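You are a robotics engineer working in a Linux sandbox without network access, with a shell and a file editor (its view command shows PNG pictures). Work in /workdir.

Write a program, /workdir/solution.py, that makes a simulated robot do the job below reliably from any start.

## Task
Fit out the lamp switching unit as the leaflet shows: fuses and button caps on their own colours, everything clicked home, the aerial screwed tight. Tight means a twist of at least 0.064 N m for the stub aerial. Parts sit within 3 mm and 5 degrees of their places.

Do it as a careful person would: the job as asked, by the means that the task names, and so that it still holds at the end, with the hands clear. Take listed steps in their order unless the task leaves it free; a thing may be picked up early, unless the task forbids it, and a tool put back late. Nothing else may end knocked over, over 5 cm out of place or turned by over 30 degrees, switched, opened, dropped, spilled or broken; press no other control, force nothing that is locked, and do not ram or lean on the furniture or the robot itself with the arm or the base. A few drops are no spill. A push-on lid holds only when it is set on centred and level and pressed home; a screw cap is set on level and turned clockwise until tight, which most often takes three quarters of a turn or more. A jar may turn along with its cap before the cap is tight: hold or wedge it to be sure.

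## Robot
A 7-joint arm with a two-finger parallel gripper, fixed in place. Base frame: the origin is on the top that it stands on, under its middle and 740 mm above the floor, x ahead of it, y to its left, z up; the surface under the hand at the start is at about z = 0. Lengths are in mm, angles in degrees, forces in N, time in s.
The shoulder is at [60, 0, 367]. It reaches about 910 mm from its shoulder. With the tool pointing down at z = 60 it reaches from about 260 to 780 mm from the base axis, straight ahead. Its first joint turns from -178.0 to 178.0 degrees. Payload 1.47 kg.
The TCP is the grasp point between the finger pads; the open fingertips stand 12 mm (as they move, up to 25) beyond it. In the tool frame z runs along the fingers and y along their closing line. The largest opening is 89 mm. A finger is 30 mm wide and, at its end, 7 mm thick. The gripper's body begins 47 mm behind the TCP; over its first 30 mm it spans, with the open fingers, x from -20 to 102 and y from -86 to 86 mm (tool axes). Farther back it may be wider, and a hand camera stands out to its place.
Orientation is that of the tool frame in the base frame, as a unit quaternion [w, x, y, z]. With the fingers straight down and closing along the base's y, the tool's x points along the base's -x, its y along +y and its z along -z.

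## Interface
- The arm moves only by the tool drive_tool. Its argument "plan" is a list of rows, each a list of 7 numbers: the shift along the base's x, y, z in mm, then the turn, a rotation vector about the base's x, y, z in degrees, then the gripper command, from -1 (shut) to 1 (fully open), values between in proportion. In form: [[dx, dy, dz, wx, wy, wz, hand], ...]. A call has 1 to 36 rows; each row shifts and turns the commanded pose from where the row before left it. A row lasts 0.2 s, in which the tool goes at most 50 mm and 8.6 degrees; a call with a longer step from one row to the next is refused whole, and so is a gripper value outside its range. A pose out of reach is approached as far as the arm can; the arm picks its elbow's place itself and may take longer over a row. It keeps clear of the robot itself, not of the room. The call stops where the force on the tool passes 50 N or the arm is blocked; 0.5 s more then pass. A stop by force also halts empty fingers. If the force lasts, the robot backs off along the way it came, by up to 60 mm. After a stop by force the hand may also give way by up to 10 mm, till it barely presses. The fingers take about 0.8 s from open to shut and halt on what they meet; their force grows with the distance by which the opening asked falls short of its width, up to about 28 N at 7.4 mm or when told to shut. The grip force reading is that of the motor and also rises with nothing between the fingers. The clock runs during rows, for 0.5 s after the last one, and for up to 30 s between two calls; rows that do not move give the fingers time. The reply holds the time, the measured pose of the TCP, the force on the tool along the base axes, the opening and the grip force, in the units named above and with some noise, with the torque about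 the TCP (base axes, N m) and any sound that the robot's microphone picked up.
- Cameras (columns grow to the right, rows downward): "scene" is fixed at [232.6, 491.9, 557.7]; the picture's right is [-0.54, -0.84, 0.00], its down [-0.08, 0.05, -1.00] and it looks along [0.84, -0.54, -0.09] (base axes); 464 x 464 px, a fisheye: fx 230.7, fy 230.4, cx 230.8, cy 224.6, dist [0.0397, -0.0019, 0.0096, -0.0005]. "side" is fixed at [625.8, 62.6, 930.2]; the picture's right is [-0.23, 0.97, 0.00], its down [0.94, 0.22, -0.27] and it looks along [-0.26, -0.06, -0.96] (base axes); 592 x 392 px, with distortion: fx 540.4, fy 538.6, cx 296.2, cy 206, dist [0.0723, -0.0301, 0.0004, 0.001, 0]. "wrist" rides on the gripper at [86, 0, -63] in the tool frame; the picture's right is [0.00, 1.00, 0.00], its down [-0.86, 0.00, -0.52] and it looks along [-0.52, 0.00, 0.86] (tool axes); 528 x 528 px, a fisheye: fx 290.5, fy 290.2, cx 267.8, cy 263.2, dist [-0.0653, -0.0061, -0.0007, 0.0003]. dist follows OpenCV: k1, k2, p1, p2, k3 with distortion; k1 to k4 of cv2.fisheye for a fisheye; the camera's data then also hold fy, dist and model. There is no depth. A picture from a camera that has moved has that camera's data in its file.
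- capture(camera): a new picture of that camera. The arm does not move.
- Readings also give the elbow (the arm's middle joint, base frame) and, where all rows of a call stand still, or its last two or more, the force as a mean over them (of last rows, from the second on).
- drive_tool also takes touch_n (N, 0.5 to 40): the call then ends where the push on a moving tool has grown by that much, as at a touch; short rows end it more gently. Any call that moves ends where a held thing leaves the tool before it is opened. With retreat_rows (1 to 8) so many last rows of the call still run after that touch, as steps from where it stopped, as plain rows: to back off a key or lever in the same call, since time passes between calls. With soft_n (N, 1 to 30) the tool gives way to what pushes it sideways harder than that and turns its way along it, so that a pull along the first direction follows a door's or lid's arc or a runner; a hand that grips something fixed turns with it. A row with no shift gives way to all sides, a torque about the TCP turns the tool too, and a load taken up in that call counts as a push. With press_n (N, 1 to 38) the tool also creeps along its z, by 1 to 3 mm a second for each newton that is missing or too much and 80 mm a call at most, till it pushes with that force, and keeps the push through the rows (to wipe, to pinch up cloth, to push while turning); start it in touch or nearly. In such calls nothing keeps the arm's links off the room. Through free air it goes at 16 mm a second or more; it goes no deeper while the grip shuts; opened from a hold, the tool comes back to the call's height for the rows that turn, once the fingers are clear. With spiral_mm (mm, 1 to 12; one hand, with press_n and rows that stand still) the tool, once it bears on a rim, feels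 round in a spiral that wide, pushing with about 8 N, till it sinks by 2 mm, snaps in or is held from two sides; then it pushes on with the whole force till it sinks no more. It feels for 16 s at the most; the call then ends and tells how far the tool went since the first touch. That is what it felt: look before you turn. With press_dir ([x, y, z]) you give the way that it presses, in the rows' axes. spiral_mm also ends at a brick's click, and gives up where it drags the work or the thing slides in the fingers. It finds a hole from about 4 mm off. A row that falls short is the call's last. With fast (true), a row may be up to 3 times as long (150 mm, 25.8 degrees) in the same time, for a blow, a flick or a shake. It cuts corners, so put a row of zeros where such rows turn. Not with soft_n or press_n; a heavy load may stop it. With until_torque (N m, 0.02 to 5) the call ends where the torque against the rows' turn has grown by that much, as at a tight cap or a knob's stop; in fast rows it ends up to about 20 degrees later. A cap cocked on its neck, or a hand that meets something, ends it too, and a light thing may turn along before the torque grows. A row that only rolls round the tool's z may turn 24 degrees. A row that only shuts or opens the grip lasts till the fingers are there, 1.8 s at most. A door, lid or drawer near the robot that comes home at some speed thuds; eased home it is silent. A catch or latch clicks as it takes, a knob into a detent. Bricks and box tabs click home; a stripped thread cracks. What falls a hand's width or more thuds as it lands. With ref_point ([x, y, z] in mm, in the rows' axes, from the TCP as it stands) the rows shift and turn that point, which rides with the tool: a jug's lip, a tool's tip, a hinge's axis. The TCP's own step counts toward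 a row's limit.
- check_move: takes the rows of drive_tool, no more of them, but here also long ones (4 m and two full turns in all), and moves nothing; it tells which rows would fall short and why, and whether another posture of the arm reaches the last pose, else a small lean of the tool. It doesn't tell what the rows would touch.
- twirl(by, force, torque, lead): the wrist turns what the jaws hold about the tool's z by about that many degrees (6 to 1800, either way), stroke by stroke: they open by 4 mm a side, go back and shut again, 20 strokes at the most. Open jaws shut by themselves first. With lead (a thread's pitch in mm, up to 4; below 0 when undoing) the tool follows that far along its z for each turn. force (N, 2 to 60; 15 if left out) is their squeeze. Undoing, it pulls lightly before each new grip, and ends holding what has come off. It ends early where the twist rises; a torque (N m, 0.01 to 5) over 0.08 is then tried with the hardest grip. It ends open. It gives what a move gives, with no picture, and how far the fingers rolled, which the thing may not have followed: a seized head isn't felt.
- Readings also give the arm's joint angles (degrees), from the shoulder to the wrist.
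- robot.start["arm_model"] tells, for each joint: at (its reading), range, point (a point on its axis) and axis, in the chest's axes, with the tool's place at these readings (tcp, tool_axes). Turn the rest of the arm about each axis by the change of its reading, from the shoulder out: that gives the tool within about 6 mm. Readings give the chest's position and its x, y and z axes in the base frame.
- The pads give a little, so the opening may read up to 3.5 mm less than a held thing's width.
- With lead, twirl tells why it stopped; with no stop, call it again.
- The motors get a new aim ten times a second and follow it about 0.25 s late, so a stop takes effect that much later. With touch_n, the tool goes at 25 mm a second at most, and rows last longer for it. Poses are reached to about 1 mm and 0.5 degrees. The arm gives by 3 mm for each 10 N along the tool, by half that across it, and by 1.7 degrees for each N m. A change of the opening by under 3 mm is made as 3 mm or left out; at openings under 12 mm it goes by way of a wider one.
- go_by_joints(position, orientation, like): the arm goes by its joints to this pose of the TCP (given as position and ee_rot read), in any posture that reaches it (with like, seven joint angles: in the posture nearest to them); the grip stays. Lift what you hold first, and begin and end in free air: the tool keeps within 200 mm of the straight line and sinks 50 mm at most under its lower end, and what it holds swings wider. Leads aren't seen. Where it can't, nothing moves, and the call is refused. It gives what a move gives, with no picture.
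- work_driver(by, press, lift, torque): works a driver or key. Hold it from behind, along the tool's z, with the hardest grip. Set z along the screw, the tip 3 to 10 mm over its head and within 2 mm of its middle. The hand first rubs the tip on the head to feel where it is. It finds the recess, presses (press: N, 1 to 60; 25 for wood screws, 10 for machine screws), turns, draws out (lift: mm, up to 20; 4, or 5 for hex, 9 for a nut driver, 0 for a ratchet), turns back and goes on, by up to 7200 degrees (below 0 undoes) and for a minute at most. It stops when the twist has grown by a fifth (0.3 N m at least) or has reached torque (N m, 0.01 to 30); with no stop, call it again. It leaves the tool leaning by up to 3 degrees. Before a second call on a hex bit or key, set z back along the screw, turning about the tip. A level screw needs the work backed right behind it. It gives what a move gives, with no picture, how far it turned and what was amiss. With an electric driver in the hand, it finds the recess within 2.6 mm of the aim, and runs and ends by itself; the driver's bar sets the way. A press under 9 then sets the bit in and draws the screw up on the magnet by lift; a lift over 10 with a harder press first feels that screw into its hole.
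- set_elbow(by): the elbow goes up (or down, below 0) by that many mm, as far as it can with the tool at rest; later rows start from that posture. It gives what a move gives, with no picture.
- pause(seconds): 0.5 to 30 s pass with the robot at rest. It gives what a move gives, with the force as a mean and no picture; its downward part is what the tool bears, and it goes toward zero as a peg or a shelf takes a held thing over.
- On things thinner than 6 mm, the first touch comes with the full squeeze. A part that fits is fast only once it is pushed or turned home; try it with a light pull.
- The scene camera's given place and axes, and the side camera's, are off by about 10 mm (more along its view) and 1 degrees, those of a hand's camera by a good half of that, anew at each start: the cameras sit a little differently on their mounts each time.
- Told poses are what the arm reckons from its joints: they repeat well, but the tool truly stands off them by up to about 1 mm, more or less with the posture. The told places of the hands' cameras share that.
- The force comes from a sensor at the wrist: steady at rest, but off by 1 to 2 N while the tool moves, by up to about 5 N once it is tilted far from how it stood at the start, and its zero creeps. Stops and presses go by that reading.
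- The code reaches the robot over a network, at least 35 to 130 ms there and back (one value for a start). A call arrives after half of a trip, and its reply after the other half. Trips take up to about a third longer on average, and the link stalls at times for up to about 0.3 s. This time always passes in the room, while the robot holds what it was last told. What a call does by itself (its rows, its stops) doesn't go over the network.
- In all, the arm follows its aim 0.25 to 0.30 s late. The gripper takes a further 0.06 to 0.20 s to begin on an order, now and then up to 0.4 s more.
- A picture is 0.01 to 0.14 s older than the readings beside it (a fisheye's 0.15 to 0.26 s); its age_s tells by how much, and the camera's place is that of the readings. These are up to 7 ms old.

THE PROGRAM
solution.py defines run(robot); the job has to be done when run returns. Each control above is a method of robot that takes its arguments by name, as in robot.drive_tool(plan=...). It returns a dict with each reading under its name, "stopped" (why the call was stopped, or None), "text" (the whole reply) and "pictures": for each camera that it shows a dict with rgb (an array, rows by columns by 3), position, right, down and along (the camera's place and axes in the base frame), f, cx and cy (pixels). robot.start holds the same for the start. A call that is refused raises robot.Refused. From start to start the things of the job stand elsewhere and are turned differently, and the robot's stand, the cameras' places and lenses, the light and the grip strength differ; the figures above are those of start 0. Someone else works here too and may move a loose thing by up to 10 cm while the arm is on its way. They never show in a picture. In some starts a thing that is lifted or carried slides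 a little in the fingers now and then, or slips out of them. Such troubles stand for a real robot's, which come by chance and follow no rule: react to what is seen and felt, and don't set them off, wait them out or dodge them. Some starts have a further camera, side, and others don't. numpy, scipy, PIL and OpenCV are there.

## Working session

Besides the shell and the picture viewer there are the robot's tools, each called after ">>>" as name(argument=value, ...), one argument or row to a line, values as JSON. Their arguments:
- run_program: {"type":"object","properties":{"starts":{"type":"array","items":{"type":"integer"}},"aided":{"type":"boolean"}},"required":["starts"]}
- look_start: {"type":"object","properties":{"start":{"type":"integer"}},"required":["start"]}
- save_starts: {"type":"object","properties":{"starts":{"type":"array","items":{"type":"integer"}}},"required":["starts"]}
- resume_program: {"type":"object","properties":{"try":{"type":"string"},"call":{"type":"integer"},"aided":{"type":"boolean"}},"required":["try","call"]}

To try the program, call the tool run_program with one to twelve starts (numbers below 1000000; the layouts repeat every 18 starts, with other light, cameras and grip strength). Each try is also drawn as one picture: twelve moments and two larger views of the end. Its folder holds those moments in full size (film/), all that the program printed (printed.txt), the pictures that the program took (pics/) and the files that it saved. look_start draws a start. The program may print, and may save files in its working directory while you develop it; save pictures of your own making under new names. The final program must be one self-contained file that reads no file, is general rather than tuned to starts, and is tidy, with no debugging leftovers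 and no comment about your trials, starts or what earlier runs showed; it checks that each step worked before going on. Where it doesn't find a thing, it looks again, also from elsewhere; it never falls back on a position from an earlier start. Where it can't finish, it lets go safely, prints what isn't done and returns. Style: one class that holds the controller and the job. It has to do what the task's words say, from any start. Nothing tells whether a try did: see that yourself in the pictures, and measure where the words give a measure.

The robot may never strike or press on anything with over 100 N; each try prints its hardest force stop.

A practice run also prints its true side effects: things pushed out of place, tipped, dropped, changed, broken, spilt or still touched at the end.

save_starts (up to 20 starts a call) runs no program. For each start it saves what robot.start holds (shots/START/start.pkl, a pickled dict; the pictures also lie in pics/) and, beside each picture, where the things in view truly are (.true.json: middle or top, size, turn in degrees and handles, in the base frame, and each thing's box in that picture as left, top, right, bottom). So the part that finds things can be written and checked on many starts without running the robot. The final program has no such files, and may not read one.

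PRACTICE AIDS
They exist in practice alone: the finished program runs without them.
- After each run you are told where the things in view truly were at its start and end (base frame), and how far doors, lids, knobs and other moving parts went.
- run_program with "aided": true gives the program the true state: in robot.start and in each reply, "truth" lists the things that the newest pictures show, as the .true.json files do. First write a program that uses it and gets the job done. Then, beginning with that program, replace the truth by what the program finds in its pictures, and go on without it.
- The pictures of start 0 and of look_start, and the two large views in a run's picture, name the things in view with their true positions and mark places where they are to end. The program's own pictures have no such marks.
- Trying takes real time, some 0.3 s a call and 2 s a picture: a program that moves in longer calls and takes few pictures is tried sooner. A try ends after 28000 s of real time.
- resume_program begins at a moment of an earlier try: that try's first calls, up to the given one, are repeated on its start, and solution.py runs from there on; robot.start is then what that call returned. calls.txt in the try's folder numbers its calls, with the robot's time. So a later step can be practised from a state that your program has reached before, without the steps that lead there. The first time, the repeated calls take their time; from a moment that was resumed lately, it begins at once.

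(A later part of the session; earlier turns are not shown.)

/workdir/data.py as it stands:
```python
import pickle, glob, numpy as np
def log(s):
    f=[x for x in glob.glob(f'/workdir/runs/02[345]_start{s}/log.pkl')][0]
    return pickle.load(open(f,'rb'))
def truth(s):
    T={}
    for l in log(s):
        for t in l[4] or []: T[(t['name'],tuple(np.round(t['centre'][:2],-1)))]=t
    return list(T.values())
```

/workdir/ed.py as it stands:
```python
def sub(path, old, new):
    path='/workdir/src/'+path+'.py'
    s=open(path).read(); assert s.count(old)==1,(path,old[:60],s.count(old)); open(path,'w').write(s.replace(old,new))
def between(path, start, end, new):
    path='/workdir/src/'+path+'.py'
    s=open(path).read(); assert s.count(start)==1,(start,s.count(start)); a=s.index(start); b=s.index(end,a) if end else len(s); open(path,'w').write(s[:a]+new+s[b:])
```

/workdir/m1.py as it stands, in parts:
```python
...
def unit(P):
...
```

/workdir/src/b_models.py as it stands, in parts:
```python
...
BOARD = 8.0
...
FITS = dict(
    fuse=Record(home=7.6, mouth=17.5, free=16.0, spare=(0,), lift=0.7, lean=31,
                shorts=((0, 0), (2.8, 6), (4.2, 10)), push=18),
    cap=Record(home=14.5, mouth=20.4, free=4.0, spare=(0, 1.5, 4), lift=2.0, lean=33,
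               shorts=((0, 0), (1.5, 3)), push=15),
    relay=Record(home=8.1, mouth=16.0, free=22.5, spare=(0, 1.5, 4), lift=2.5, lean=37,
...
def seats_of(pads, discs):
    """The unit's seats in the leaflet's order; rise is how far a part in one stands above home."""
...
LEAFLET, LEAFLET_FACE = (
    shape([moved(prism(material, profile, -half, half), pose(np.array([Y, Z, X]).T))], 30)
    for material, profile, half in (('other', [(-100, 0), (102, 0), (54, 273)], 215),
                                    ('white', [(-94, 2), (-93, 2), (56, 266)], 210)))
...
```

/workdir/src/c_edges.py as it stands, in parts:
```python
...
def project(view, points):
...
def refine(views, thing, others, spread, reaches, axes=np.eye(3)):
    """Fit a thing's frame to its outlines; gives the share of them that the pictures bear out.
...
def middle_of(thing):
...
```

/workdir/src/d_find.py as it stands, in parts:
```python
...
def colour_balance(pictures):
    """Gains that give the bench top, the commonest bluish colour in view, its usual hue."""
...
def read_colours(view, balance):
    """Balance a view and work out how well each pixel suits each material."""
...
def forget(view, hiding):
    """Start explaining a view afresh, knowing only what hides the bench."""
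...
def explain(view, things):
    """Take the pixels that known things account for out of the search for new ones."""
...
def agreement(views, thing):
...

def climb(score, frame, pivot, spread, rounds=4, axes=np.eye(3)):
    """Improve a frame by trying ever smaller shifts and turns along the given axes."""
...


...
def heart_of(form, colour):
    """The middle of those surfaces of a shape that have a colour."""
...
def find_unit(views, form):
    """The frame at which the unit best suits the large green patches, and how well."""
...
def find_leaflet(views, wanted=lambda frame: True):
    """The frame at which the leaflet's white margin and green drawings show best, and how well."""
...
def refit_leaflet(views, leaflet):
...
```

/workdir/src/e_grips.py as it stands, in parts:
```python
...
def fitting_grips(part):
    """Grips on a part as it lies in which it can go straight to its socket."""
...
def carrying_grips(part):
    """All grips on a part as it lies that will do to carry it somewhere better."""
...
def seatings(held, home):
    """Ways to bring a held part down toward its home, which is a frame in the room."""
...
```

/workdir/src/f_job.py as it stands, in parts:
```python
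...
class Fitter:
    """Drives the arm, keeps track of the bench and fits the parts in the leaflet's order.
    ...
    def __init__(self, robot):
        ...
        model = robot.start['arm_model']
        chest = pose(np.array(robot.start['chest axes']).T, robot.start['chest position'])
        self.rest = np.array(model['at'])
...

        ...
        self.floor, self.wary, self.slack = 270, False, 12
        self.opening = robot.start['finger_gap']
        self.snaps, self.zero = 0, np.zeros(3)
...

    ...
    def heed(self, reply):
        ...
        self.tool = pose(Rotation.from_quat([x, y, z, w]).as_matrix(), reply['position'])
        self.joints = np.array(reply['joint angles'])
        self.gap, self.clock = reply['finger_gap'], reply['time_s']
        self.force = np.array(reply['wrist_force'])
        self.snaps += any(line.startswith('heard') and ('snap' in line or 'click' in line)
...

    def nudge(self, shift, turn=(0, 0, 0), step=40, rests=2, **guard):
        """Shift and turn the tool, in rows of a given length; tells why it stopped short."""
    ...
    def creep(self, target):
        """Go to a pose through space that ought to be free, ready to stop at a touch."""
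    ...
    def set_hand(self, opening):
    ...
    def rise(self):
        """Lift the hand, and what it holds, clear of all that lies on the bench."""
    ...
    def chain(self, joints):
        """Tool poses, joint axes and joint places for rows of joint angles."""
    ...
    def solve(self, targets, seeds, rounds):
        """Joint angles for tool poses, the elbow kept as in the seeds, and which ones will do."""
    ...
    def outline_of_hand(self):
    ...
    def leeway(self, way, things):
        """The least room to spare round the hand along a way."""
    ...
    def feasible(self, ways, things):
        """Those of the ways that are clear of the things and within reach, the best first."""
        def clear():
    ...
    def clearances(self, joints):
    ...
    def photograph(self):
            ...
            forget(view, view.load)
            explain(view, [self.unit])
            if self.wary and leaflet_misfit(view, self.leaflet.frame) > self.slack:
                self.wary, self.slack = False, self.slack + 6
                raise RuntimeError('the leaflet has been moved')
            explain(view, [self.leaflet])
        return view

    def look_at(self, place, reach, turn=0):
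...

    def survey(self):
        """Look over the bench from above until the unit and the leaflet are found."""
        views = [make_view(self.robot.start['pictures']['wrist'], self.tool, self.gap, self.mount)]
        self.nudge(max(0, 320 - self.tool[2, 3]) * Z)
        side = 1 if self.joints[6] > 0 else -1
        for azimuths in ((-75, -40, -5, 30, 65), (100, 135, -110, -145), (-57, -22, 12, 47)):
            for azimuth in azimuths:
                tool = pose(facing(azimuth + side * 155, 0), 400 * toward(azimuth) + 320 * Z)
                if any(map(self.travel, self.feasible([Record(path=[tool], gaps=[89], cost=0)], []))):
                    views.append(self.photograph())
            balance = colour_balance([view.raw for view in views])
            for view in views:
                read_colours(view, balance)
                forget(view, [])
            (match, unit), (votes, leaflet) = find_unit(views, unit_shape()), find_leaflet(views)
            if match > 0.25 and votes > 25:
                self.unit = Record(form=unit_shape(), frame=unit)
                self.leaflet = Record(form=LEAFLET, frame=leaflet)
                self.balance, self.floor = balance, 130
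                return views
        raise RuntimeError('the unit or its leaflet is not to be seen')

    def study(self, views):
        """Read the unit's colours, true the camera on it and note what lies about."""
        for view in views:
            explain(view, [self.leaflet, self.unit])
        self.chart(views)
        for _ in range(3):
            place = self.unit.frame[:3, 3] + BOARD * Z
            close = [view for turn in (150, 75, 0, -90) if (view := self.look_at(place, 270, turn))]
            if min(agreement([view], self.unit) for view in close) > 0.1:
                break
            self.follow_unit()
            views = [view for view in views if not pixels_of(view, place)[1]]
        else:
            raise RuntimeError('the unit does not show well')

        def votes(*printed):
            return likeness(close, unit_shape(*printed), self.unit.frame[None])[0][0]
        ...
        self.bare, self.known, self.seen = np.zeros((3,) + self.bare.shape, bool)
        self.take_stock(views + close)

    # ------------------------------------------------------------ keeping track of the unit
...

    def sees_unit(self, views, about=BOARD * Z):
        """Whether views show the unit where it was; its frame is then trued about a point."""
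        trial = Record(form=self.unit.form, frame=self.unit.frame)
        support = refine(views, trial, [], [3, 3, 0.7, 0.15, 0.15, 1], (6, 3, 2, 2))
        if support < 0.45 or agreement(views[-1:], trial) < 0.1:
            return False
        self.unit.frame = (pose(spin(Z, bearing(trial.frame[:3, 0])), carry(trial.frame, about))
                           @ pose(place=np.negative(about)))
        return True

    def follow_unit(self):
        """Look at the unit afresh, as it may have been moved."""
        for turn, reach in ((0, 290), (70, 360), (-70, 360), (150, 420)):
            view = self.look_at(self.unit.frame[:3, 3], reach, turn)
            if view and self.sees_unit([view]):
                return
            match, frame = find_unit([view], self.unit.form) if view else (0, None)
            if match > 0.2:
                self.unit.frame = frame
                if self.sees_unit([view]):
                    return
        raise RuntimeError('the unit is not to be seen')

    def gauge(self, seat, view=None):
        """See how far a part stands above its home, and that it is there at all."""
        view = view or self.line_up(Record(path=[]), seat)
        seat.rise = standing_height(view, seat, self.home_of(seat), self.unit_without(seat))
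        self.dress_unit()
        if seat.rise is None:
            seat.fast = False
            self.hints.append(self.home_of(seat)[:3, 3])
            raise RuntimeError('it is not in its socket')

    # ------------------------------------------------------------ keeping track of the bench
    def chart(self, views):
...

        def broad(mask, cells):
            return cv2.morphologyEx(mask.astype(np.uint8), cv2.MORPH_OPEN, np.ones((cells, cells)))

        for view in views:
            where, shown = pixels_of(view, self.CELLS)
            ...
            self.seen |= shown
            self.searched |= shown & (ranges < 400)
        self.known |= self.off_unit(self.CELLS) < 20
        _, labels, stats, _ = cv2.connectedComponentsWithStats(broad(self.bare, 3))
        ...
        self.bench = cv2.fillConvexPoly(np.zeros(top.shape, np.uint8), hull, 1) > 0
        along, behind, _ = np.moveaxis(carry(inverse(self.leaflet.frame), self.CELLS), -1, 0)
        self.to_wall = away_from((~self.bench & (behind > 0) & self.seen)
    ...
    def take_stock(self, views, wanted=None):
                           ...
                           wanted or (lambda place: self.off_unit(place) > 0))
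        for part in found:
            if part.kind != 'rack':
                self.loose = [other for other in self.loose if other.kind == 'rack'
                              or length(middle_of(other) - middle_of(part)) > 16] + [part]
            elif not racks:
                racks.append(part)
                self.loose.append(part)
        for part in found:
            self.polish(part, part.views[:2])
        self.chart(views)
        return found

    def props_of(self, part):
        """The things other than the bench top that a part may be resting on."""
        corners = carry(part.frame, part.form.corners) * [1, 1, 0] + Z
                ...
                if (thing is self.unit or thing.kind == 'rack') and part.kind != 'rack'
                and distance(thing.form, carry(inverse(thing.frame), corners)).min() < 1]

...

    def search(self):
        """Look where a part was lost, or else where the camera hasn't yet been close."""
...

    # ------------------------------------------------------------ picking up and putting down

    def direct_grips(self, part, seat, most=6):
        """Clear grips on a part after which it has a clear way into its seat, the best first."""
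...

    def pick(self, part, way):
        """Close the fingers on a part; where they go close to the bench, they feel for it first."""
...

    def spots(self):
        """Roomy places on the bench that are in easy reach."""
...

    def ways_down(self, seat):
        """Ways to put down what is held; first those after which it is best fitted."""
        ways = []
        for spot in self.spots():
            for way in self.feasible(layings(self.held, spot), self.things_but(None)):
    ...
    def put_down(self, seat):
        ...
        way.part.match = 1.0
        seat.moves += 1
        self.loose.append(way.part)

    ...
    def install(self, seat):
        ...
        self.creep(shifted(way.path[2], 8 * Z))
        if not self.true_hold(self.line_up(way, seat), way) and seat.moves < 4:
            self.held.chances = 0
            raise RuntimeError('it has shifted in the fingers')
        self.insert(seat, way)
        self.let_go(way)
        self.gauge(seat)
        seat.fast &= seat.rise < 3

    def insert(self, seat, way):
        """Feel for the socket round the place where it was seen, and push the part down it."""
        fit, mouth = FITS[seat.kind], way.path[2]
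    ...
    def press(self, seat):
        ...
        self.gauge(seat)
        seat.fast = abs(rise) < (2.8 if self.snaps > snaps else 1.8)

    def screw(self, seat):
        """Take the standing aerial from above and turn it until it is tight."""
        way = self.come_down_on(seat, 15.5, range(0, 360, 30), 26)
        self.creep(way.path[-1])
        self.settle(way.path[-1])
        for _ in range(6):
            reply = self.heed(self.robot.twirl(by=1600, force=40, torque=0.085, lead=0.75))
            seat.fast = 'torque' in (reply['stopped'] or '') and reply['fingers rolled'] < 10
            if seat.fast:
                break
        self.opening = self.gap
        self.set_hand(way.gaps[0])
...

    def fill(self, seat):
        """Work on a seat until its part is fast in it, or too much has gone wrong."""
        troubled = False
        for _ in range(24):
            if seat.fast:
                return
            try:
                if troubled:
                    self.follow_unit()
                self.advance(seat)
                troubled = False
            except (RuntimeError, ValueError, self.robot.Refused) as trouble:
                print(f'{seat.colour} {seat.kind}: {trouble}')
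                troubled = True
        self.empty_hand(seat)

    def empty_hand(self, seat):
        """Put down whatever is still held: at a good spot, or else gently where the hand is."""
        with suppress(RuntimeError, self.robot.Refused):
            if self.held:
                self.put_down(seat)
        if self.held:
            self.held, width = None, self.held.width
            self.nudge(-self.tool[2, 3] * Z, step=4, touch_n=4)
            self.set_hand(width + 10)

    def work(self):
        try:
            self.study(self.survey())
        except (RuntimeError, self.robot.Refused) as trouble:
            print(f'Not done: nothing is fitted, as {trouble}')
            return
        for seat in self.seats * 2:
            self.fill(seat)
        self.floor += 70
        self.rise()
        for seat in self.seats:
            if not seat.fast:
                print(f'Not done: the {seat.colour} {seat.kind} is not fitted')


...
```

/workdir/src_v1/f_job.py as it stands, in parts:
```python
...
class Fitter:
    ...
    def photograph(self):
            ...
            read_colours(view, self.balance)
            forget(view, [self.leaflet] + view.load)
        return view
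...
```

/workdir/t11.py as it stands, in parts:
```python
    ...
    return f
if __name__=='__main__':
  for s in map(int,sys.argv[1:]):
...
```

```bash
cd /workdir; python - <<'E'
from ed import *
J='f_job'
sub(J,"            explain(view, [self.unit])\n","")
between(J,"    def survey(self)","        def votes(*printed)",'''    def survey(self):
        """Look over the bench from above until the unit and the leaflet are found."""
        self.floor, self.wary = 270, False
        views = [self.photograph()]
        side = 1 if self.joints[6] > 0 else -1
        for azimuths in ((-75, -40, -5, 30, 65), (-57, -22, 12, 47), (-110, 95)):
            for azimuth in azimuths:
                tool = pose(facing(azimuth + side * 155, 0), 400 * toward(azimuth) + 325 * Z)
                ways = [Record(path=[tool], gaps=[self.gap], cost=0)]
                if any(map(self.travel, self.feasible(ways, []))):
                    views.append(self.photograph())
            self.balance = colour_balance([view.raw for view in views])
            for view in views:
                read_colours(view, self.balance)
                forget(view, view.load)
            (match, unit), (votes, leaflet) = find_unit(views, self.unit.form), find_leaflet(views)
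            if match > 0.22 and votes > 40:
                self.unit.frame, self.leaflet = unit, Record(form=LEAFLET, frame=leaflet)
                refit_leaflet(views, self.leaflet)
                self.floor, self.wary = 130, True
                return views
        raise RuntimeError('the unit or its leaflet is not to be seen')

    def study(self):
        """Read the unit's colours, true the camera on it and note what lies about."""
        views = self.survey()
        self.wall = inverse(self.leaflet.frame)
        for view in views:
            explain(view, [self.leaflet, self.unit])
        self.chart(views)
        place = self.unit.frame[:3, 3] + BOARD * Z
        close = [view for turn in (150, 75, 0, -90) if (view := self.look_at(place, 270, turn))]
        if len(close) < 2 or min(agreement([view], self.unit) for view in close) < 0.1:
            raise RuntimeError('the unit does not show well')

''')
sub(J,"""        self.take_stock(views + close)
""","""        self.hope_for(place, 280, 1)
        self.take_stock(views + close)
        for part in self.loose:
            part.views = []
""")
sub(J,"            forget(view, [self.leaflet] + view.load)","XXX") if False else None
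sub(J,"""            if self.wary and leaflet_misfit""","""            if self.wary and leaflet_misfit""")
sub(J,"""            explain(view, [self.leaflet])
        return view
""","""            explain(view, [self.leaflet] * self.wary)
        return view
""")
between(J,"    def sees_unit","    def gauge(",'''    def sees_unit(self, views, about=BOARD * Z):
        """Whether views show the unit near where it was; its frame is then trued about a point."""
        for spread, reaches in (([3, 3, 0.7, 0.15, 0.15, 1], (6, 3, 2, 2)),
                                ([8, 8, 0.5, 0.15, 0.15, 3], (16, 10, 6, 3, 2, 2))):
            trial = Record(form=self.unit.form, frame=self.unit.frame)
            if refine(views, trial, [], spread, reaches) > 0.48 and agreement(views[-1:], trial) > 0.1:
                self.unit.frame = pose(spin(Z, bearing(trial.frame[:3, 0])),
                                       carry(trial.frame, about)) @ pose(place=np.negative(about))
                return True
        return False

    def follow_unit(self):
        """Look at the unit afresh, as it may have been moved; tells whether it was found."""
        for turn, reach in ((0, 290), (70, 360), (-70, 360), (150, 420)):
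            view = self.look_at(self.unit.frame[:3, 3], reach, turn)
            if view and self.sees_unit([view]):
                return True
            match, frame = find_unit([view], self.unit.form) if view else (0, None)
            if match > 0.2:
                self.unit.frame = frame
                if self.sees_unit([view]):
                    return True
        return False

    def take_bearings(self):
        """Make sure of the unit, and survey the bench again if it or the leaflet is lost."""
        if not (self.wary and self.follow_unit()):
            self.survey()
            self.dress_unit()
            if not self.follow_unit():
                raise RuntimeError('the unit is not to be seen')

''')
sub(J,"""            seat.fast = False
            self.hints.append(self.home_of(seat)[:3, 3])
""","""            seat.fast = False
            self.hope_for(self.home_of(seat)[:3, 3], 50, 20)
""")
sub(J,"""        def broad(mask, cells):
            return cv2.morphologyEx(mask.astype(np.uint8), cv2.MORPH_OPEN, np.ones((cells, cells)))

""","")
sub(J,"            self.searched |= shown & (ranges < 400)\n","            self.hope *= 1 - 0.75 * (shown & (ranges < 400))\n")
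sub(J,"carry(inverse(self.leaflet.frame), self.CELLS), -1, 0)","carry(self.wall, self.CELLS), -1, 0)")
sub(J,"""        for part in found:
            if part.kind != 'rack':
                self.loose = [other for other in self.loose if other.kind == 'rack'
                              or length(middle_of(other) - middle_of(part)) > 16] + [part]
            elif not racks:
                racks.append(part)
                self.loose.append(part)
        for part in found:
            self.polish(part, part.views[:2])
        self.chart(views)
        return found
""","""        for part in sorted(found, key=lambda part: part.kind != 'rack'):
            others = [other for other in self.loose if other.kind == 'rack'
                      or length(middle_of(other) - middle_of(part)) > 16]
            self.loose = others if part.kind != 'rack' else self.loose
            self.polish(part, part.views[:2])
            if part.kind != 'rack' or (part.support > 0.25 and not racks):
                self.loose.append(part)
            racks = [thing for thing in self.loose if thing.kind == 'rack']
        self.chart(views)
        return found
""")
between(J,"    def search(self)","    # ------------------------------------------------------------ picking up",'''    def hope_for(self, place, spread, weight):
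        """Count the surroundings of a place as likelier to hold a part that is missing."""
        self.hope += weight * np.exp(-0.5 * (length((self.CELLS - place)[..., :2]) / spread) ** 2)

    def search(self, turn):
        """Look where a missing part is likeliest to lie, given where the camera has been."""
        likely = self.hope * (self.bench & (self.room(self.CELLS + 5 * Z) > 0)
                              & (length(self.CELLS - self.pivots[0]) < 980))
        place = self.CELLS.reshape(-1, 3)[(cv2.blur(likely, (15, 15)) * (likely > 0)).argmax()]
        self.hope *= 1 - 0.5 * (length(self.CELLS - place) < 90)
        if view := self.look_at(place, 270, turn):
            near_unit = self.off_unit(place) < 150 and self.sees_unit([view])
            self.take_stock([view], (lambda place: True) if near_unit else None)

    def find(self, seat):
        """A loose part for a seat, made sure of from close by."""
        def doubts(part):
            return (sum(length(middle_of(part) - place) < 20 for place in seat.doubted)
                    + 2 * (part.kind != seat.kind))

        self.rise()
        self.set_hand(60)
        searches = 0
        for _ in range(14):
            likely = [part for part in self.loose
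                      if seat.colour in AKIN.get(part.colour, [part.colour]) and doubts(part) < 3]
            if not likely:
                self.search(50 * searches)
                searches += 1
                continue
            guess = max(likely, key=lambda part: part.match - 0.3 * doubts(part))
            place = middle_of(guess)
            failures = sum(length(tool[:3, 3] - place) < 45 for tool in seat.tried)
            turn = 70 * (doubts(guess) * (guess.kind == seat.kind) + failures)
            for part in self.look_closely(guess, turn):
                if ((part.kind, part.colour) == (seat.kind, seat.colour)
                        and is_plain(self.size_up(part, turn), 0.65)):
                    return part
            seat.doubted.append(place)
            self.hope_for(place, 70, 3)
        seat.doubted.clear()
        self.hope_for(self.unit.frame[:3, 3], 280, 1)
        raise RuntimeError('it is not to be found')

    def look_closely(self, guess, turn):
        """The parts that a close view shows in place of one that was seen from farther off."""
        place, view = middle_of(guess), self.look_at(middle_of(guess), 175, turn)
        self.loose = self.things_but(guess)[1:]
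        if not view:
            return []
        if self.off_unit(place) < 10:
            self.sees_unit([view])
        found = self.take_stock([view], lambda at: length(at - place) < 130 and (
            self.off_unit(at) > 0 or length(at - place) < 30))
        return [part for part in found if length(middle_of(part) - place) < 30]

    def size_up(self, part, turn):
        """Take a second view of a part that may be propped on something, and let it tilt."""
        if not self.props_of(part, 4) or not (second := self.look_at(middle_of(part), 150, turn + 110)):
            return part
        views = [part.views[0], second]
        for prop in self.props_of(part, 4):
            if prop is not self.unit:
                self.polish(prop, views)
        for view in views:
            forget(view, [self.leaflet])
            explain(view, self.things_but(part))
        pixel = project(views[0], carry(part.frame, heart_of(part.form, part.colour)))
        rival = lay(views, pixel, part.kind, part.colour, (2, 10, 18), (2, 2, 3, 14, 14, 10), 5)
        self.loose = self.things_but(part)[1:]
        for reading in (part, rival):
            self.polish(reading, views)
            reading.match = agreement(views, reading)
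        vars(part).update(vars(max((part, rival), key=lambda part: part.match + part.support)))
        self.loose.append(part)
        return part

''')
sub(J,"""    def props_of(self, part):
        \"\"\"The things other than the bench top that a part may be resting on.\"\"\"""","""    def props_of(self, part, margin=1):
        \"\"\"The things other than the bench top that a part may be resting on.\"\"\"""")
sub(J,"carry(inverse(thing.frame), corners)).min() < 1]","carry(inverse(thing.frame), corners)).min() < margin]")
sub('d_find',"def climb(",'''def is_plain(part, least):
    """Whether a part's colours and outlines, taken together, bear out where it is thought to be."""
    return part.match + part.support > least and min(part.match, part.support) > 0.1


def climb(''')
between(J,"    def direct_grips","    def pick(",'''    def untried(self, ways, seat):
        """The ways to a grip, those like one that was tried before costing more."""
        for way, tool in itertools.product(ways, seat.tried):
            way.cost += 3 * (length((way.path[-1] - tool)[:3, 3]) < 8
                             and length(turn_between(way.path[-1], tool)) < 10)
        return ways

    def direct_grips(self, part, seat, most=6):
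        """Clear grips on a part after which it has a clear way into its seat, the best first."""
        grips, things = [], self.things_but(part)
        ways = self.untried(fitting_grips(part), seat)
        for way in itertools.islice(self.feasible(ways, things), most):
            onward = next(self.feasible(seatings(way.held, self.home_of(seat)), things), None)
            if onward:
                way.held.chances = 3
                way.total += onward.total
                grips.append(way)
        return sorted(grips, key=lambda way: way.total)

    def grips(self, part, seat):
        """Grips on a part: easy ones to fit it, then some that only move it, then the hard ones."""
        direct = self.direct_grips(part, seat)[:3]
        yield from (way for way in direct if way.total < 9 + 3 * len(seat.spots))
        ways = self.untried(carrying_grips(part), seat)
        yield from itertools.islice(self.feasible(ways, self.things_but(part)), 3)
        yield from direct

    def fetch(self, seat):
        """Pick up a part for a seat, after a last look at it from just above."""
        part = self.find(seat)
        way = self.begin(self.grips(part, seat))
        before, view = part.frame, self.photograph()
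        self.polish(part, part.views * bool(self.props_of(part)) + [view])
        part.match = agreement([view], part)
        way.path = [part.frame @ inverse(before) @ tool for tool in way.path]
        seat.tried.append(way.path[-1])
        if not is_plain(part, 0.5):
            raise RuntimeError('it is not where it was')
        if self.leeway(way, self.things_but(part)) < -0.5:
            raise RuntimeError('it lies too near something else')
        self.pick(part, way)
        seat.doubted.clear()

''')
between(J,"    def spots(self)","    def ways_down",'''    def spots(self, seat):
        """Roomy places on the bench that are in easy reach and new to a seat's part."""
        def depth(mask):
            return 10 * cv2.distanceTransform(mask.astype(np.uint8), cv2.DIST_L2, 5)

        free = self.bare & (self.off_unit(self.CELLS) > 0) & (self.room(self.CELLS + 5 * Z) > 30)
        for thing in self.loose:
            free &= distance(thing.form, carry(inverse(thing.frame), self.CELLS)) > 5
        room = depth(free)
        merit = (np.minimum(room, 80) + np.minimum(depth(self.bench), 150) / 3
                 + np.minimum(self.room(self.CELLS + 100 * Z), 200) / 5
                 - abs(length(self.CELLS - 60 * X) - 400) / 6
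                 - length(self.CELLS - self.unit.frame[:3, 3]) / 12
                 - sum(25 * (length(self.CELLS - spot) < 70) for spot in seat.spots))
        for _ in range(4):
            spot = self.CELLS.reshape(-1, 3)[np.where(room > 25, merit, -np.inf).argmax()]
            room[length(self.CELLS - spot) < 90] = 0
            yield spot

''')
sub(J,"for spot in self.spots():","for spot in self.spots(seat):")
sub(J,"        seat.moves += 1\n","        seat.spots.append(spot)\n")
sub(J,"and seat.moves < 4:","and len(seat.spots) < 4:")
sub(J,"""        self.insert(seat, way)
        self.let_go(way)
""","""        try:
            self.insert(seat, way)
        finally:
            if not self.held:
                seat.rise = 0.0  # a part that is lost here may have dropped into its socket
        self.let_go(way)
""")
sub(J,"""        seat.fast = abs(rise) < (2.8 if self.snaps > snaps else 1.8)
""","""        seat.fast = abs(rise) < (2.8 if self.snaps > snaps else 1.8)
        seat.presses += 1
        if not seat.fast and seat.presses % 2 == 0:
            self.take_back(seat)
            raise RuntimeError('it does not go home')

    def take_back(self, seat):
        \"\"\"Count the part in a seat as loose again, so that it is taken out and fitted anew.\"\"\"
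        self.loose.append(Record(kind=seat.kind, colour=seat.colour, form=seat.form, match=1.0,
                                 frame=shifted(self.home_of(seat), seat.rise * Z)))
        seat.rise = None
        self.dress_unit()
""")
between(J,"    def fill(self, seat)",None,'''    def fill(self, seat):
        """Work on a seat until its part is fast in it, or too much has gone wrong."""
        troubled = False
        for _ in range(20):
            if seat.fast or self.clock > self.PATIENCE:
                break
            try:
                if troubled:
                    self.take_bearings()
                self.advance(seat)
                troubled = False
            except self.troubles as trouble:
                print(f'{seat.colour} {seat.kind}: {trouble}')
                troubled = True
        self.empty_hand(seat)

    def empty_hand(self, seat):
        """Put down whatever is still held: at a good spot, or else gently where the hand is."""
        with suppress(*self.troubles):
            if self.held:
                self.put_down(seat)
        if self.held:
            self.held, width = None, self.held.width
            self.nudge(-self.tool[2, 3] * Z, step=4, touch_n=4)
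            self.set_hand(width + 10)
            self.hope_for(self.tool[:3, 3], 50, 40)

    def work(self):
        """Do the leaflet's steps in their order, as far as each one can be finished."""
        for _ in range(4):
            try:
                self.study()
                break
            except self.troubles as trouble:
                print(f'Looking again, as {trouble}')
        else:
            print('Not done: nothing is fitted, as the unit could not be made out')
            return
        for kind in FITS:
            step = [seat for seat in self.seats if seat.kind == kind]
            for seat in step * 2:
                self.fill(seat)
            if not all(seat.fast for seat in step):
                break
        self.floor += 70
        self.rise()
        for seat in self.seats:
            if not seat.fast:
                print(f'Not done: the {seat.colour} {seat.kind} is not fitted')


def run(robot):
    Fitter(robot).work()
''')
E
grep -n "hints\|searched\|\.moves\|sweeps" src/f_job.py src/e_grips.py; sed -n '/def put_down/,/def let_go/p' src/f_job.py
```

```text
    def put_down(self, seat):
        way = self.begin(self.ways_down(seat))
        spot = middle_of(way.part) * [1, 1, 0]
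        view = self.photograph()
        if min(surround([view], spot, radius) for radius in (8, 20, 32)) < 0.8:
            self.bare &= length(self.CELLS - spot) > 30
            raise RuntimeError('the place to put it down is taken')
        self.creep(way.path[-2])
        self.nudge(-12.5 * Z, step=1, touch_n=4)
        self.nudge(0.3 * max(0, self.force[2] - 1) * Z)
        self.let_go(way)
        way.part.match = 1.0
        seat.spots.append(spot)
        self.loose.append(way.part)

    def let_go(self, way):
```

```bash
cd /workdir; python - <<'E'
from ed import *
J='f_job'
sub(J,"""        vars(part).update(vars(max((part, rival), key=lambda part: part.match + part.support)))
        self.loose.append(part)
""","""        if rival.match + rival.support > part.match + part.support + 0.1:
            vars(part).update(vars(rival))
        self.loose.append(part)
""")
E
cat > t31.py <<'E'
# kinematic harness: planner + routes with vision stubs
from lib import *
import time, traceback
np.set_printoptions(precision=0,suppress=True)
class Fake:
    class Refused(Exception): pass
    def __init__(s,start): s.start=start; s.t=0; s.log=[]
    def reply(s,q,T):
        x,y,z,w=Rotation.from_matrix(T[:3,:3]).as_quat(); f=s.f
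        s.log.append((q,T[:3,3],f.room(carry(T,f.outline_of_hand())).min() if hasattr(f,'gap') else 99))
        return {'ee_rot':[w,x,y,z],'position':T[:3,3],'joint angles':q,'finger_gap':f.grip_width if f.opening==0 else f.opening,'wrist_force':[0,0,0],'text':'','stopped':None,'time_s':s.t}
    def go_by_joints(s,position,orientation,like):
        q=np.array(like); s.t+=1.2+abs(q-s.f.joints).max()/40; s.f.nh+=1; return s.reply(q,s.f.chain(q[None])[0][0])
    def drive_tool(s,plan,**k):
        d=np.sum(plan,0); T=pose(spin(d[3:6])@s.f.tool[:3,:3],s.f.tool[:3,3]+d[:3]); q,ok=s.f.solve(T[None],s.f.joints[None],15); s.t+=.5+.2*len(plan)
        return s.reply(q[0],s.f.chain(q)[0][0])
class Sim(Fitter):
    nh=0; grip_width=0; fails=0
    def photograph(s): return Record(load=[])
    def find(s,seat):
        s.rise(); s.set_hand(60)
        part=[p for p in s.loose if (p.kind,p.colour)==(seat.kind,seat.colour)][-1]
        if not s.look_at(middle_of(part),175,0): s.out.append('NOLOOK')
        return part
    def fetch(s,seat):
        part=s.find(seat); way=s.begin(s.grips(part,seat)); seat.tried.append(way.path[-1]); s.grip_width=way.held.width
        s.creep(way.path[-1]); s.set_hand(0); s.held=way.held; s.loose=s.things_but(part)[1:]; s.nudge(12*Z)
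        s.out.append(f'{seat.colour[0]}{seat.kind[:3]}'+('' if way.held.chances else '*C')+f':{way.total:.0f}')
    def put_down(s,seat):
        way=s.begin(s.ways_down(seat)); s.creep(way.path[-1]); s.let_go(way); seat.spots.append(middle_of(way.part)*[1,1,0]); s.loose.append(way.part)
    def install(s,seat):
        s.held.chances-=1
        way=s.begin(s.feasible(seatings(s.held,s.home_of(seat)),s.things_but(None))); s.creep(way.path[-1]); s.let_go(way); seat.rise=way.short; s.dress_unit(); seat.fast=way.short==0
    def line_up(s,way,seat): pass
    def gauge(s,seat,view=None): pass
    def press(s,seat):
        way=s.come_down_on(seat,seat.form.corners[:,2].max(),(90,270) if seat.kind=='fuse' else (0,90,180,270),0); s.grip_width=0; seat.rise=0; seat.fast=True; s.dress_unit(); s.out.append('P')
    def screw(s,seat):
        way=s.come_down_on(seat,15.5,range(0,360,30),26); seat.fast=True
    def take_bearings(s):
        if not s.look_at(s.unit.frame[:3,3],290,0): s.out.append('NOLOOK')
    def study(s):
        s.floor=270; side=1 if s.joints[6]>0 else -1; lf,s.leaflet=s.leaflet,None; tw,tc=s.to_wall,s.to_clutter; s.to_wall=s.to_clutter=tw*0+1e3
        for az in (-75,-40,-5,30,65):
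            tool=pose(facing(az+side*155,0),400*toward(az)+325*Z)
            if not any(map(s.travel,s.feasible([Record(path=[tool],gaps=[s.gap],cost=0)],[]))): s.out.append(f'NOSURVEY{az}')
        s.leaflet,s.to_wall,s.to_clutter,s.floor=lf,tw,tc,130; s.robot.log.clear()
        for turn in (150,75,0,-90):
            if not s.look_at(s.unit.frame[:3,3],270,turn): s.out.append('NOLOOK')
        s.dress_unit()
    def travel(s,way):
        t=time.time(); ok=super().travel(way); s.slow=max(getattr(s,'slow',0),time.time()-t)
        if not ok: s.out.append(f'noroute{s.joints}->{way.posture}')
        return ok
def make(n):
    st=pickle.load(open(f'shots/{n}/start.pkl','rb')); r=Fake(st); f=Sim(r); r.f=f; old=pickle.load(open(f'tmp/lay{n}.pkl','rb'))
    for k in 'unit leaflet printed loose bench bare known seen to_wall to_clutter'.split(): setattr(f,k,old[k])
    f.leaflet.form=LEAFLET; f.seats=seats_of(*f.printed); f.out=[]; return f
if __name__=='__main__':
  for n in map(int,sys.argv[1:]):
    f=make(n); t=time.time()
    try: f.work()
    except Exception: print(traceback.format_exc())
    Q=np.array([l[0] for l in f.robot.log])
    print(n,f'cpu{time.time()-t:.0f} slow{f.slow:.1f} sim{f.robot.t:.0f} hops{f.nh} J2min{Q[:,1].min():.0f} zmax{max(l[1][2] for l in f.robot.log):.0f} room{min(l[2] for l in f.robot.log):.0f}',' '.join(f.out),flush=True)
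E
export OMP_NUM_THREADS=1 OPENBLAS_NUM_THREADS=1; time (python t31.py 16 0 1 2 3 4 5 6 7 > tmp/o1 2>&1 &  python t31.py 14 8 9 10 11 12 13 15 17 > tmp/o2 2>&1; wait); cat tmp/o1 tmp/o2 | cut -c1-420
```

```text
Still running in the background as job /tmp/bash_jobs.1000/750cf79455a2 (pid 29045).
```

```bash
cd /workdir; cat tmp/o1 tmp/o2 | cut -c1-520
```

```text
blue relay: the arm has no clear way to it
16 cpu76 slow3.6 sim416 hops97 J2min-17 zmax325 room-55 noroute[  73.  -17.   -0.  135.    0.   62. -147.]->[ -28.   15.    0.  127.   -0.   38. -150.] noroute[  73.  -17.   -0.  135.    0.   62. -147.]->[ -35.   35.   -0.   91.    8.   72. -161.] noroute[  73.  -17.   -0.  135.    0.   62. -147.]->[ -38.   31.   -0.  100.   17.   63. -139.] noroute[  73.  -17.   -0.  135.    0.   62. -147.]->[ -26.   18.   -0.  122.   -0.   40. -118.] NOLOOK noroute[  73.  -17.   -0.  135.    0.   62. -147.]->[ -38.   21.   -0.  1
0 cpu28 slow0.5 sim392 hops87 J2min-22 zmax283 room18 pfus:4 rfus*C:1 rfus:3 yfus*C:1 yfus:3 bcap:2 wcap:3 ocap:2 brel:2 brel:4 brel*C:3 brel:3 rrad*C:-1 rrad:3 baer:2
1 cpu48 slow3.2 sim446 hops105 J2min-4 zmax259 room9 pfus*C:1 pfus:4 rfus*C:4 rfus:4 yfus*C:4 yfus:4 bcap:1 wcap:1 ocap:1 brel*C:3 brel:3 noroute[-12.  47.  -0. 150.  16. -70.   6.]->[ 30.  30.   0. 121. -39.  57. -31.] brel*C:-0 brel:1 brel*C:3 brel:1 rrad:7 baer:3
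blue relay: the arm has no clear way to it
blue relay: the arm has no clear way to it
blue relay: the arm has no clear way to it
blue relay: the arm has no clear way to it
blue relay: the arm has no clear way to it
blue relay: the arm has no clear way to it
blue relay: the arm has no clear way to it
blue relay: the arm has no clear way to it
blue relay: the arm has no clear way to it
blue relay: the arm has no clear way to it
blue relay: the arm has no clear way to it
blue relay: the arm has no clear way to it
blue relay: the arm has no clear way to it
blue relay: the arm has no clear way to it
blue relay: the arm has no clear way to it
blue relay: the arm has no clear way to it
blue relay: the arm has no clear way to it
blue relay: the arm has no clear way to it
blue relay: the arm has no clear way to it
Traceback (most recent call last):
  File "/workdir/t31.py", line 62, in <module>
    try: f.work()
         ~~~~~~^^
  File "f_job", line 943, in work
  File "f_job", line 911, in fill
  File "f_job", line 898, in advance
  File "/workdir/t31.py", line 26, in fetch
    part=s.find(seat); way=s.begin(s.grips(part,seat)); seat.tried.append(way.path[-1]); s.grip_width=way.held.width
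  File "/workdir/t31.py", line 22, in find
    part=[p for p in s.loose if (p.kind,p.colour)==(seat.kind,seat.colour)][-1]
         ~~~~~~~~~~~~~~~~~~~~~~~~~~~~~~~~~~~~~~~~~~~~~~~~~~~~~~~~~~~~~~~~~~^^^^
IndexError: list index out of range

2 cpu339 slow2.1 sim359 hops95 J2min-139 zmax272 room9 pfus*C:1 pfus:6 rfus*C:1 rfus:7 yfus*C:2 yfus:7 bcap:3 wcap:3 ocap:2 brel:4 brel:6 brel*C:20 noroute[  39. -134. -129.  162.   67.  -67.  155.]->[-77.  33.  -0. 111.   7.  65.   9.] noroute[  39. -134. -129.  162.   67.  -67.  155.]->[-70.  33.  -0. 111.  -5.  66.  -6.] noroute[  39. -134. -129.  162.   67.  -67.  155.]->[-83.  29.   0. 119.  21.  58.  22.] noroute[  39. -134. -129.  162.   67.  -67.  155.]->[-86.  23.   0. 130.  38.  48.  33.] noroute[  39. -1
blue relay: the arm has no clear way to it
3 cpu60 slow5.0 sim421 hops107 J2min-12 zmax444 room6 pfus*C:7 pfus:5 rfus:4 yfus*C:1 yfus:4 bcap:2 wcap:1 ocap:2 brel:5 brel*C:2 brel:3 noroute[-17.  47.  -0. 145.  65. -57.  14.]->[-41.  21.  -0. 137.  69.  40.  36.] noroute[-17.  47.  -0. 145.  65. -57.  14.]->[-41.  21.   0. 137.  69.  40.  36.] brel:6 rrad:5 baer*C:0 baer:3 noroute[-88.  49.   0. 129. -89. -53.   2.]->[-40.  58.   0.  68.  22.  84.  30.] noroute[-88.  49.   0. 129. -89. -53.   2.]->[-37.  65.  -0.  55.  15.  94.  22.] noroute[-88.  49.   0. 12
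14 cpu26 slow0.8 sim404 hops105 J2min-15 zmax303 room11 pfus:5 rfus*C:10 rfus:5 yfus*C:3 yfus:5 bcap:1 wcap:1 ocap:3 brel*C:0 brel:1 brel:3 brel:3 rrad:6 baer:4
blue relay: the arm has no clear way to it
blue relay: the arm has no clear way to it
8 cpu49 slow3.0 sim439 hops113 J2min-12 zmax286 room7 pfus:4 rfus*C:1 rfus:5 yfus*C:3 yfus:5 bcap:2 wcap:2 ocap:2 brel*C:0 brel:1 brel:4 noroute[ -57.   48.    0.  135. -144.  -50.   -2.]->[-48.  25.  -0. 131.  61.  44.  37.] noroute[ -57.   48.    0.  135. -144.  -50.   -2.]->[-48.  25.  -0. 131.  61.  44.  37.] brel*C:2 brel:3 noroute[-23.  47.  -0. 154.  55. -63.  22.]->[-48.  32.  -0. 119.  56.  46.  42.] noroute[-23.  47.  -0. 154.  55. -63.  22.]->[-48.  32.  -0. 119.  56.  46.  42.] rrad:4 baer*C:2 baer:4
9 cpu48 slow3.2 sim442 hops121 J2min-19 zmax373 room11 pfus*C:1 pfus:4 rfus*C:7 rfus:4 yfus*C:1 yfus:4 bcap:2 wcap:1 ocap:2 brel:4 noroute[ -55.   50.    0.  128. -142.  -55.    2.]->[ -6.  38.   0. 105. -31.  65. -31.] brel:4 brel:3 rrad:7 baer*C:3 baer:3 noroute[-82.  47.   0. 143. -75. -55. -12.]->[-39.  62.   0.  62.  34.  75.  51.] noroute[-82.  47.   0. 143. -75. -55. -12.]->[-39.  53.  -0.  80.  42.  62.  55.] noroute[-82.  47.   0. 143. -75. -55. -12.]->[-37.  47.   0.  93.  52.  49.  58.]
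blue relay: the arm has no clear way to it
10 cpu38 slow2.5 sim420 hops104 J2min-12 zmax285 room9 pfus*C:1 pfus:5 rfus*C:2 rfus:5 yfus*C:3 yfus:4 bcap:2 wcap:3 ocap:2 brel:5 brel:4 brel*C:2 brel:3 noroute[-84.  47.   0. 144. -77. -55. -12.]->[-33.  27.  -0. 127.  68.  39.  42.] noroute[-84.  47.   0. 144. -77. -55. -12.]->[-33.  27.  -0. 127.  68.  39.  42.] rrad:3 baer:3
11 cpu37 slow1.8 sim438 hops96 J2min-17 zmax282 room11 pfus*C:2 pfus:3 rfus*C:2 rfus:3 yfus:5 bcap:1 wcap:1 ocap:2 brel*C:0 brel:2 brel*C:-0 brel:2 brel*C:2 brel:1 rrad:3 baer*C:1 baer:2
blue relay: the arm has no clear way to it
12 cpu26 slow1.6 sim393 hops98 J2min-15 zmax283 room-5 pfus*C:1 pfus:4 rfus:5 yfus*C:1 yfus:4 bcap:1 wcap:5 ocap:1 brel*C:2 brel:3 noroute[-37.  47.  -0. 147.  46. -62.  13.]->[-55.  11.  -0. 152.  63.  42.  24.] noroute[-37.  47.  -0. 147.  46. -62.  13.]->[-55.  11.   0. 152.  63.  42.  24.] brel:6 brel:5 rrad:2 baer:3
13 cpu25 slow0.9 sim391 hops94 J2min-15 zmax308 room6 pfus*C:1 pfus:4 rfus:3 yfus*C:4 yfus:4 bcap:3 wcap:1 ocap:2 brel:5 brel:4 brel:4 rrad:3 baer*C:2 baer:3
15 cpu40 slow2.2 sim401 hops101 J2min-17 zmax320 room24 pfus:3 rfus*C:1 rfus:4 yfus*C:4 yfus:4 bcap:2 wcap:4 ocap:3 brel:6 brel*C:1 noroute[ 66.  28.  -0. 162.  62. -40.  16.]->[-58.  53.   0.  81.   1. 101.   1.] noroute[ 66.  28.  -0. 162.  62. -40.  16.]->[-47.  49.   0.  87. -14.  96. -12.] noroute[ 66.  28.  -0. 162.  62. -40.  16.]->[-69.  48.   0.  89.  17.  95.  14.] noroute[ 66.  28.  -0. 162.  62. -40.  16.]->[-79.  39.   0. 107.  33.  81.  22.] noroute[ 66.  28.  -0. 162.  62. -40.  16.]->[-84.  28.   0.
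blue relay: the arm has no clear way to it
brass aerial: the arm has no clear way to it
17 cpu52 slow3.1 sim405 hops99 J2min-9 zmax292 room28 pfus*C:5 pfus:4 rfus*C:1 rfus:4 yfus:3 bcap:2 wcap:1 ocap:1 brel:3 noroute[ 51.  41. -25. 116. -19.  68. 150.]->[-44.  58.   0.  68.  -6.  91.  -8.] noroute[ 51.  41. -25. 116. -19.  68. 150.]->[-46.  24.   0. 131. 147.  13.  23.] noroute[ 51.  41. -25. 116. -19.  68. 150.]->[-44.  58.  -0.  68.  -6.  91.  -8.] noroute[ 51.  41. -25. 116. -19.  68. 150.]->[-46.  24.   0. 131. 147.  13.  23.] brel:3 brel:3 rrad:3 baer*C:1 baer:3 noroute[  5.  47.  -0. 144.  88. -
```

```bash
cd /workdir; cat > t32.py <<'E'
from t31 import *
def case(n,a,b,floor=53):
    f=make(n); f.dress_unit(); f.floor=floor; f.joints=np.array(a,float); f.tool=f.chain(f.joints[None])[0][0]; f.gap=21; b=np.array(b,float)
    print(n,'ends',f.clearances(np.array([f.joints,b])),f.tool[:3,3],f.tool[:3,2]*100)
    print(' direct',f.clearances(np.linspace(f.joints,b,12)).T)
    W=f.waypoints(f.joints,b); print(' vias',len(W))
    A=np.array([f.leg_room(f.joints,w) for w in W]); B=np.array([f.leg_room(w,b) for w in W])
    print(' from start ok',(A>=20).mean(0)*100,(A>=20).all(1).sum(),' to goal ok',(B>=20).mean(0)*100,(B>=20).all(1).sum())
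    t=time.time(); r=next(f.routes(b),None); print(' route',r and np.array(r),time.time()-t)
if __name__=='__main__':
  case(10,[-84,47,0,144,-77,-55,-12],[-33,27,0,127,68,39,42])
  case(12,[-37,47,0,147,46,-62,13],[-55,11,0,152,63,42,24])
  case(16,[73,-17,0,135,0,62,-147],[-28,15,0,127,0,38,-150],130)
  case(15,[66,28,0,162,62,-40,16],[-58,53,0,81,1,101,1])
  case(17,[51,41,-25,116,-19,68,150],[-44,58,0,68,-6,91,-8])
E
python t32.py; cut -c1-200 tmp/o1 | grep -v 'no clear way' | tail -5
```

```text
10 ends [[ 88.  20.  57.]
 [146.  28. 104.]] [ 330. -273.   89.] [ 80.   1. -60.]
 direct [[ 88. 115. 140. 162. 178. 181. 181. 171. 168. 184. 197. 146.]
 [ 20. -12. -33. -44. -49. -50. -48. -43. -36. -26.  -6.  28.]
 [ 57.  69.  79.  85.  82.  72.  73.  80.  86.  92.  98. 104.]]
 vias 304
 from start ok [100.  40. 100.] 122  to goal ok [100.  54. 100.] 165
 route [[-83.  44.   0. 141. -75. -58. -12.]
 [-73.  35.   0. 130. -42. -27.   2.]
 [-62.  26.   0. 120.  -9.   3.  15.]
 [-48.  27.   0. 123.  30.  21.  28.]
 [-33.  27.   0. 127.  68.  39.  42.]] 2.06850266456604
12 ends [[118.  18.  43.]
 [ 78.  30.  77.]] [ 271. -387.   87.] [  0. -80. -60.]
 direct [[118. 121. 120. 117. 113. 107. 101.  94.  82.  84.  84.  78.]
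 [ 18.   1. -14. -27. -36. -41. -41. -37. -30. -16.   4.  30.]
 [ 43.  45.  46.  48.  63.  78.  93. 104. 100.  93.  85.  77.]]
 vias 291
 from start ok [100.  57.  99.] 163  to goal ok [100.  55. 100.] 161
 route [[-43.  33.   0. 140.  48. -34.  16.]
 [-50.  18.   0. 134.  50.  -5.  18.]
 [-52.  15.   0. 143.  57.  18.  21.]
 [-55.  11.   0. 152.  63.  42.  24.]] 0.5274808406829834
16 ends [[-55. 179. -93.]
 [148.  23. 134.]] [171. 363. 324.] [   0.    0. -100.]
 direct [[-55. -55. -13.  51.  57.  65.  44.  17.  12.  51.  97. 148.]
 [179. 167. 155. 143. 130. 116. 102.  87.  71.  56.  40.  23.]
 [-93. -57.  -5.  49.  69.  75.  63.  47.  76. 115. 128. 134.]]
 vias 209
 from start ok [ 25. 100. 100.] 52  to goal ok [ 78. 100. 100.] 162
 route [[  46.  -12.    0.  134.   -1.   58. -148.]
 [  19.   -7.    0.  133.   -2.   55. -148.]
 [  -4.    4.    0.  130.   -1.   46. -149.]
 [ -28.   15.    0.  127.    0.   38. -150.]] 0.29733729362487793
15 ends [[ 85.  23.  51.]
 [180.  30. 116.]] [347. 175.  95.] [ 59.  -8. -81.]
 direct [[ 85.  63.  38.   5. -13. -23.  -6.  38. 102. 185. 193. 180.]
 [ 23. -19. -48. -65. -73. -75. -70. -58. -41. -18.  10.  30.]
 [ 51.  74.  72.  54.  35.  34.  53.  77.  85.  97. 112. 116.]]
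 vias 263
 from start ok [51. 41. 96.] 107  to goal ok [59. 62. 95.] 151
 route None 3.231142282485962
17 ends [[ 40.  22.  63.]
 [243.  27. 134.]] [428.  53.  91.] [-28. -75. -61.]
 direct [[ 40.  12.  11.  20.  50.  85. 123. 169. 215. 266. 266. 243.]
 [ 22.  16.  12.   9.   7.   8.   9.   8.   9.  12.  18.  27.]
 [ 63.  15. -36.  -7.  28.  71. 110. 119. 123. 121. 127. 134.]]
 vias 329
 from start ok [39. 82. 27.] 89  to goal ok [91. 91. 82.] 259
 route None 2.6829605102539062
         ~~~~~~~~~~~~~~~~~~~~~~~~~~~~~~~~~~~~~~~~~~~~~~~~~~~~~~~~~~~~~~~~~~^^^^
IndexError: list index out of range

2 cpu339 slow2.1 sim359 hops95 J2min-139 zmax272 room9 pfus*C:1 pfus:6 rfus*C:1 rfus:7 yfus*C:2 yfus:7 bcap:3 wcap:3 ocap:2 brel:4 brel:6 brel*C:20 noroute[  39. -134. -129.  162.   67.  -67.  155.]->
3 cpu60 slow5.0 sim421 hops107 J2min-12 zmax444 room6 pfus*C:7 pfus:5 rfus:4 yfus*C:1 yfus:4 bcap:2 wcap:1 ocap:2 brel:5 brel*C:2 brel:3 noroute[-17.  47.  -0. 145.  65. -57.  14.]->[-41.  21.  -0. 13
```

```bash
cd /workdir; kill -- -$(cat /tmp/bash_jobs.1000/750cf79455a2/pid) 2>/dev/null; python - <<'E'
from ed import *
J='f_job'
between(J,"    def routes(self","    def hops(",'''    def routes(self, goal):
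        """Lists of postures that lead to the goal by clear straight moves in joint angles.

        Routes by up to two waypoints are tried, the shortest first; each try makes its like dearer.
        """
        @lru_cache(maxsize=None)
        def room(first, second):
            return self.leg_room(stops[first], stops[second])

        stops = [self.joints, goal]
        if (room(0, 1) >= [45, 20, 20]).all():
            yield self.hops(*stops)
        stops = np.vstack([stops, self.waypoints(*stops)])
        spans = length((stops[:, None] - stops) * [1, 1, 1, 0.7, 0.4, 0.4, 0.1])
        tolls = 6 * np.exp(-(spans / 18) ** 2) + np.diag(np.full(len(stops), np.inf))
        spans += 8 * (spans > 0)
        for wanted, tries in (([45, 20, 20], 50), ([20, 20, 20], 250)):
            costs = spans[0][:, None] + spans + spans[1]
            for _ in range(tries):
                a, b = np.unravel_index(costs.argmin(), costs.shape)
                if (room(0, a) < wanted).any():
                    costs += tolls[a][:, None]
                elif (room(b, 1) < wanted).any():
                    costs += tolls[b]
                else:
                    costs += np.outer(tolls[a].clip(0, 6), tolls[b].clip(0, 6)) / 2
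                    costs[a, b] = np.inf
                    if (room(a, b) >= wanted).all():
                        yield [hop for i, j in ((0, a), (a, b), (b, 1)) if i != j
                               for hop in self.hops(stops[i], stops[j])]

''')
E
python t32.py | grep -A6 route | grep -v -e ends -e direct -e '^ \[' -e vias -e 'from start'
```

```text
 route [[-74.  38.   0. 126. -75. -51. -12.]
--
 route [[-47.  29.   0. 147.  65. -38.  16.]
--
 route [[  33.   -9.    0.  139.   -6.   46. -148.]
--
 route [[ 26.  14.   0. 171.  67. -67.  16.]
--
 route [[ 38.  19. -25. 126. -21.  79. 150.]
```

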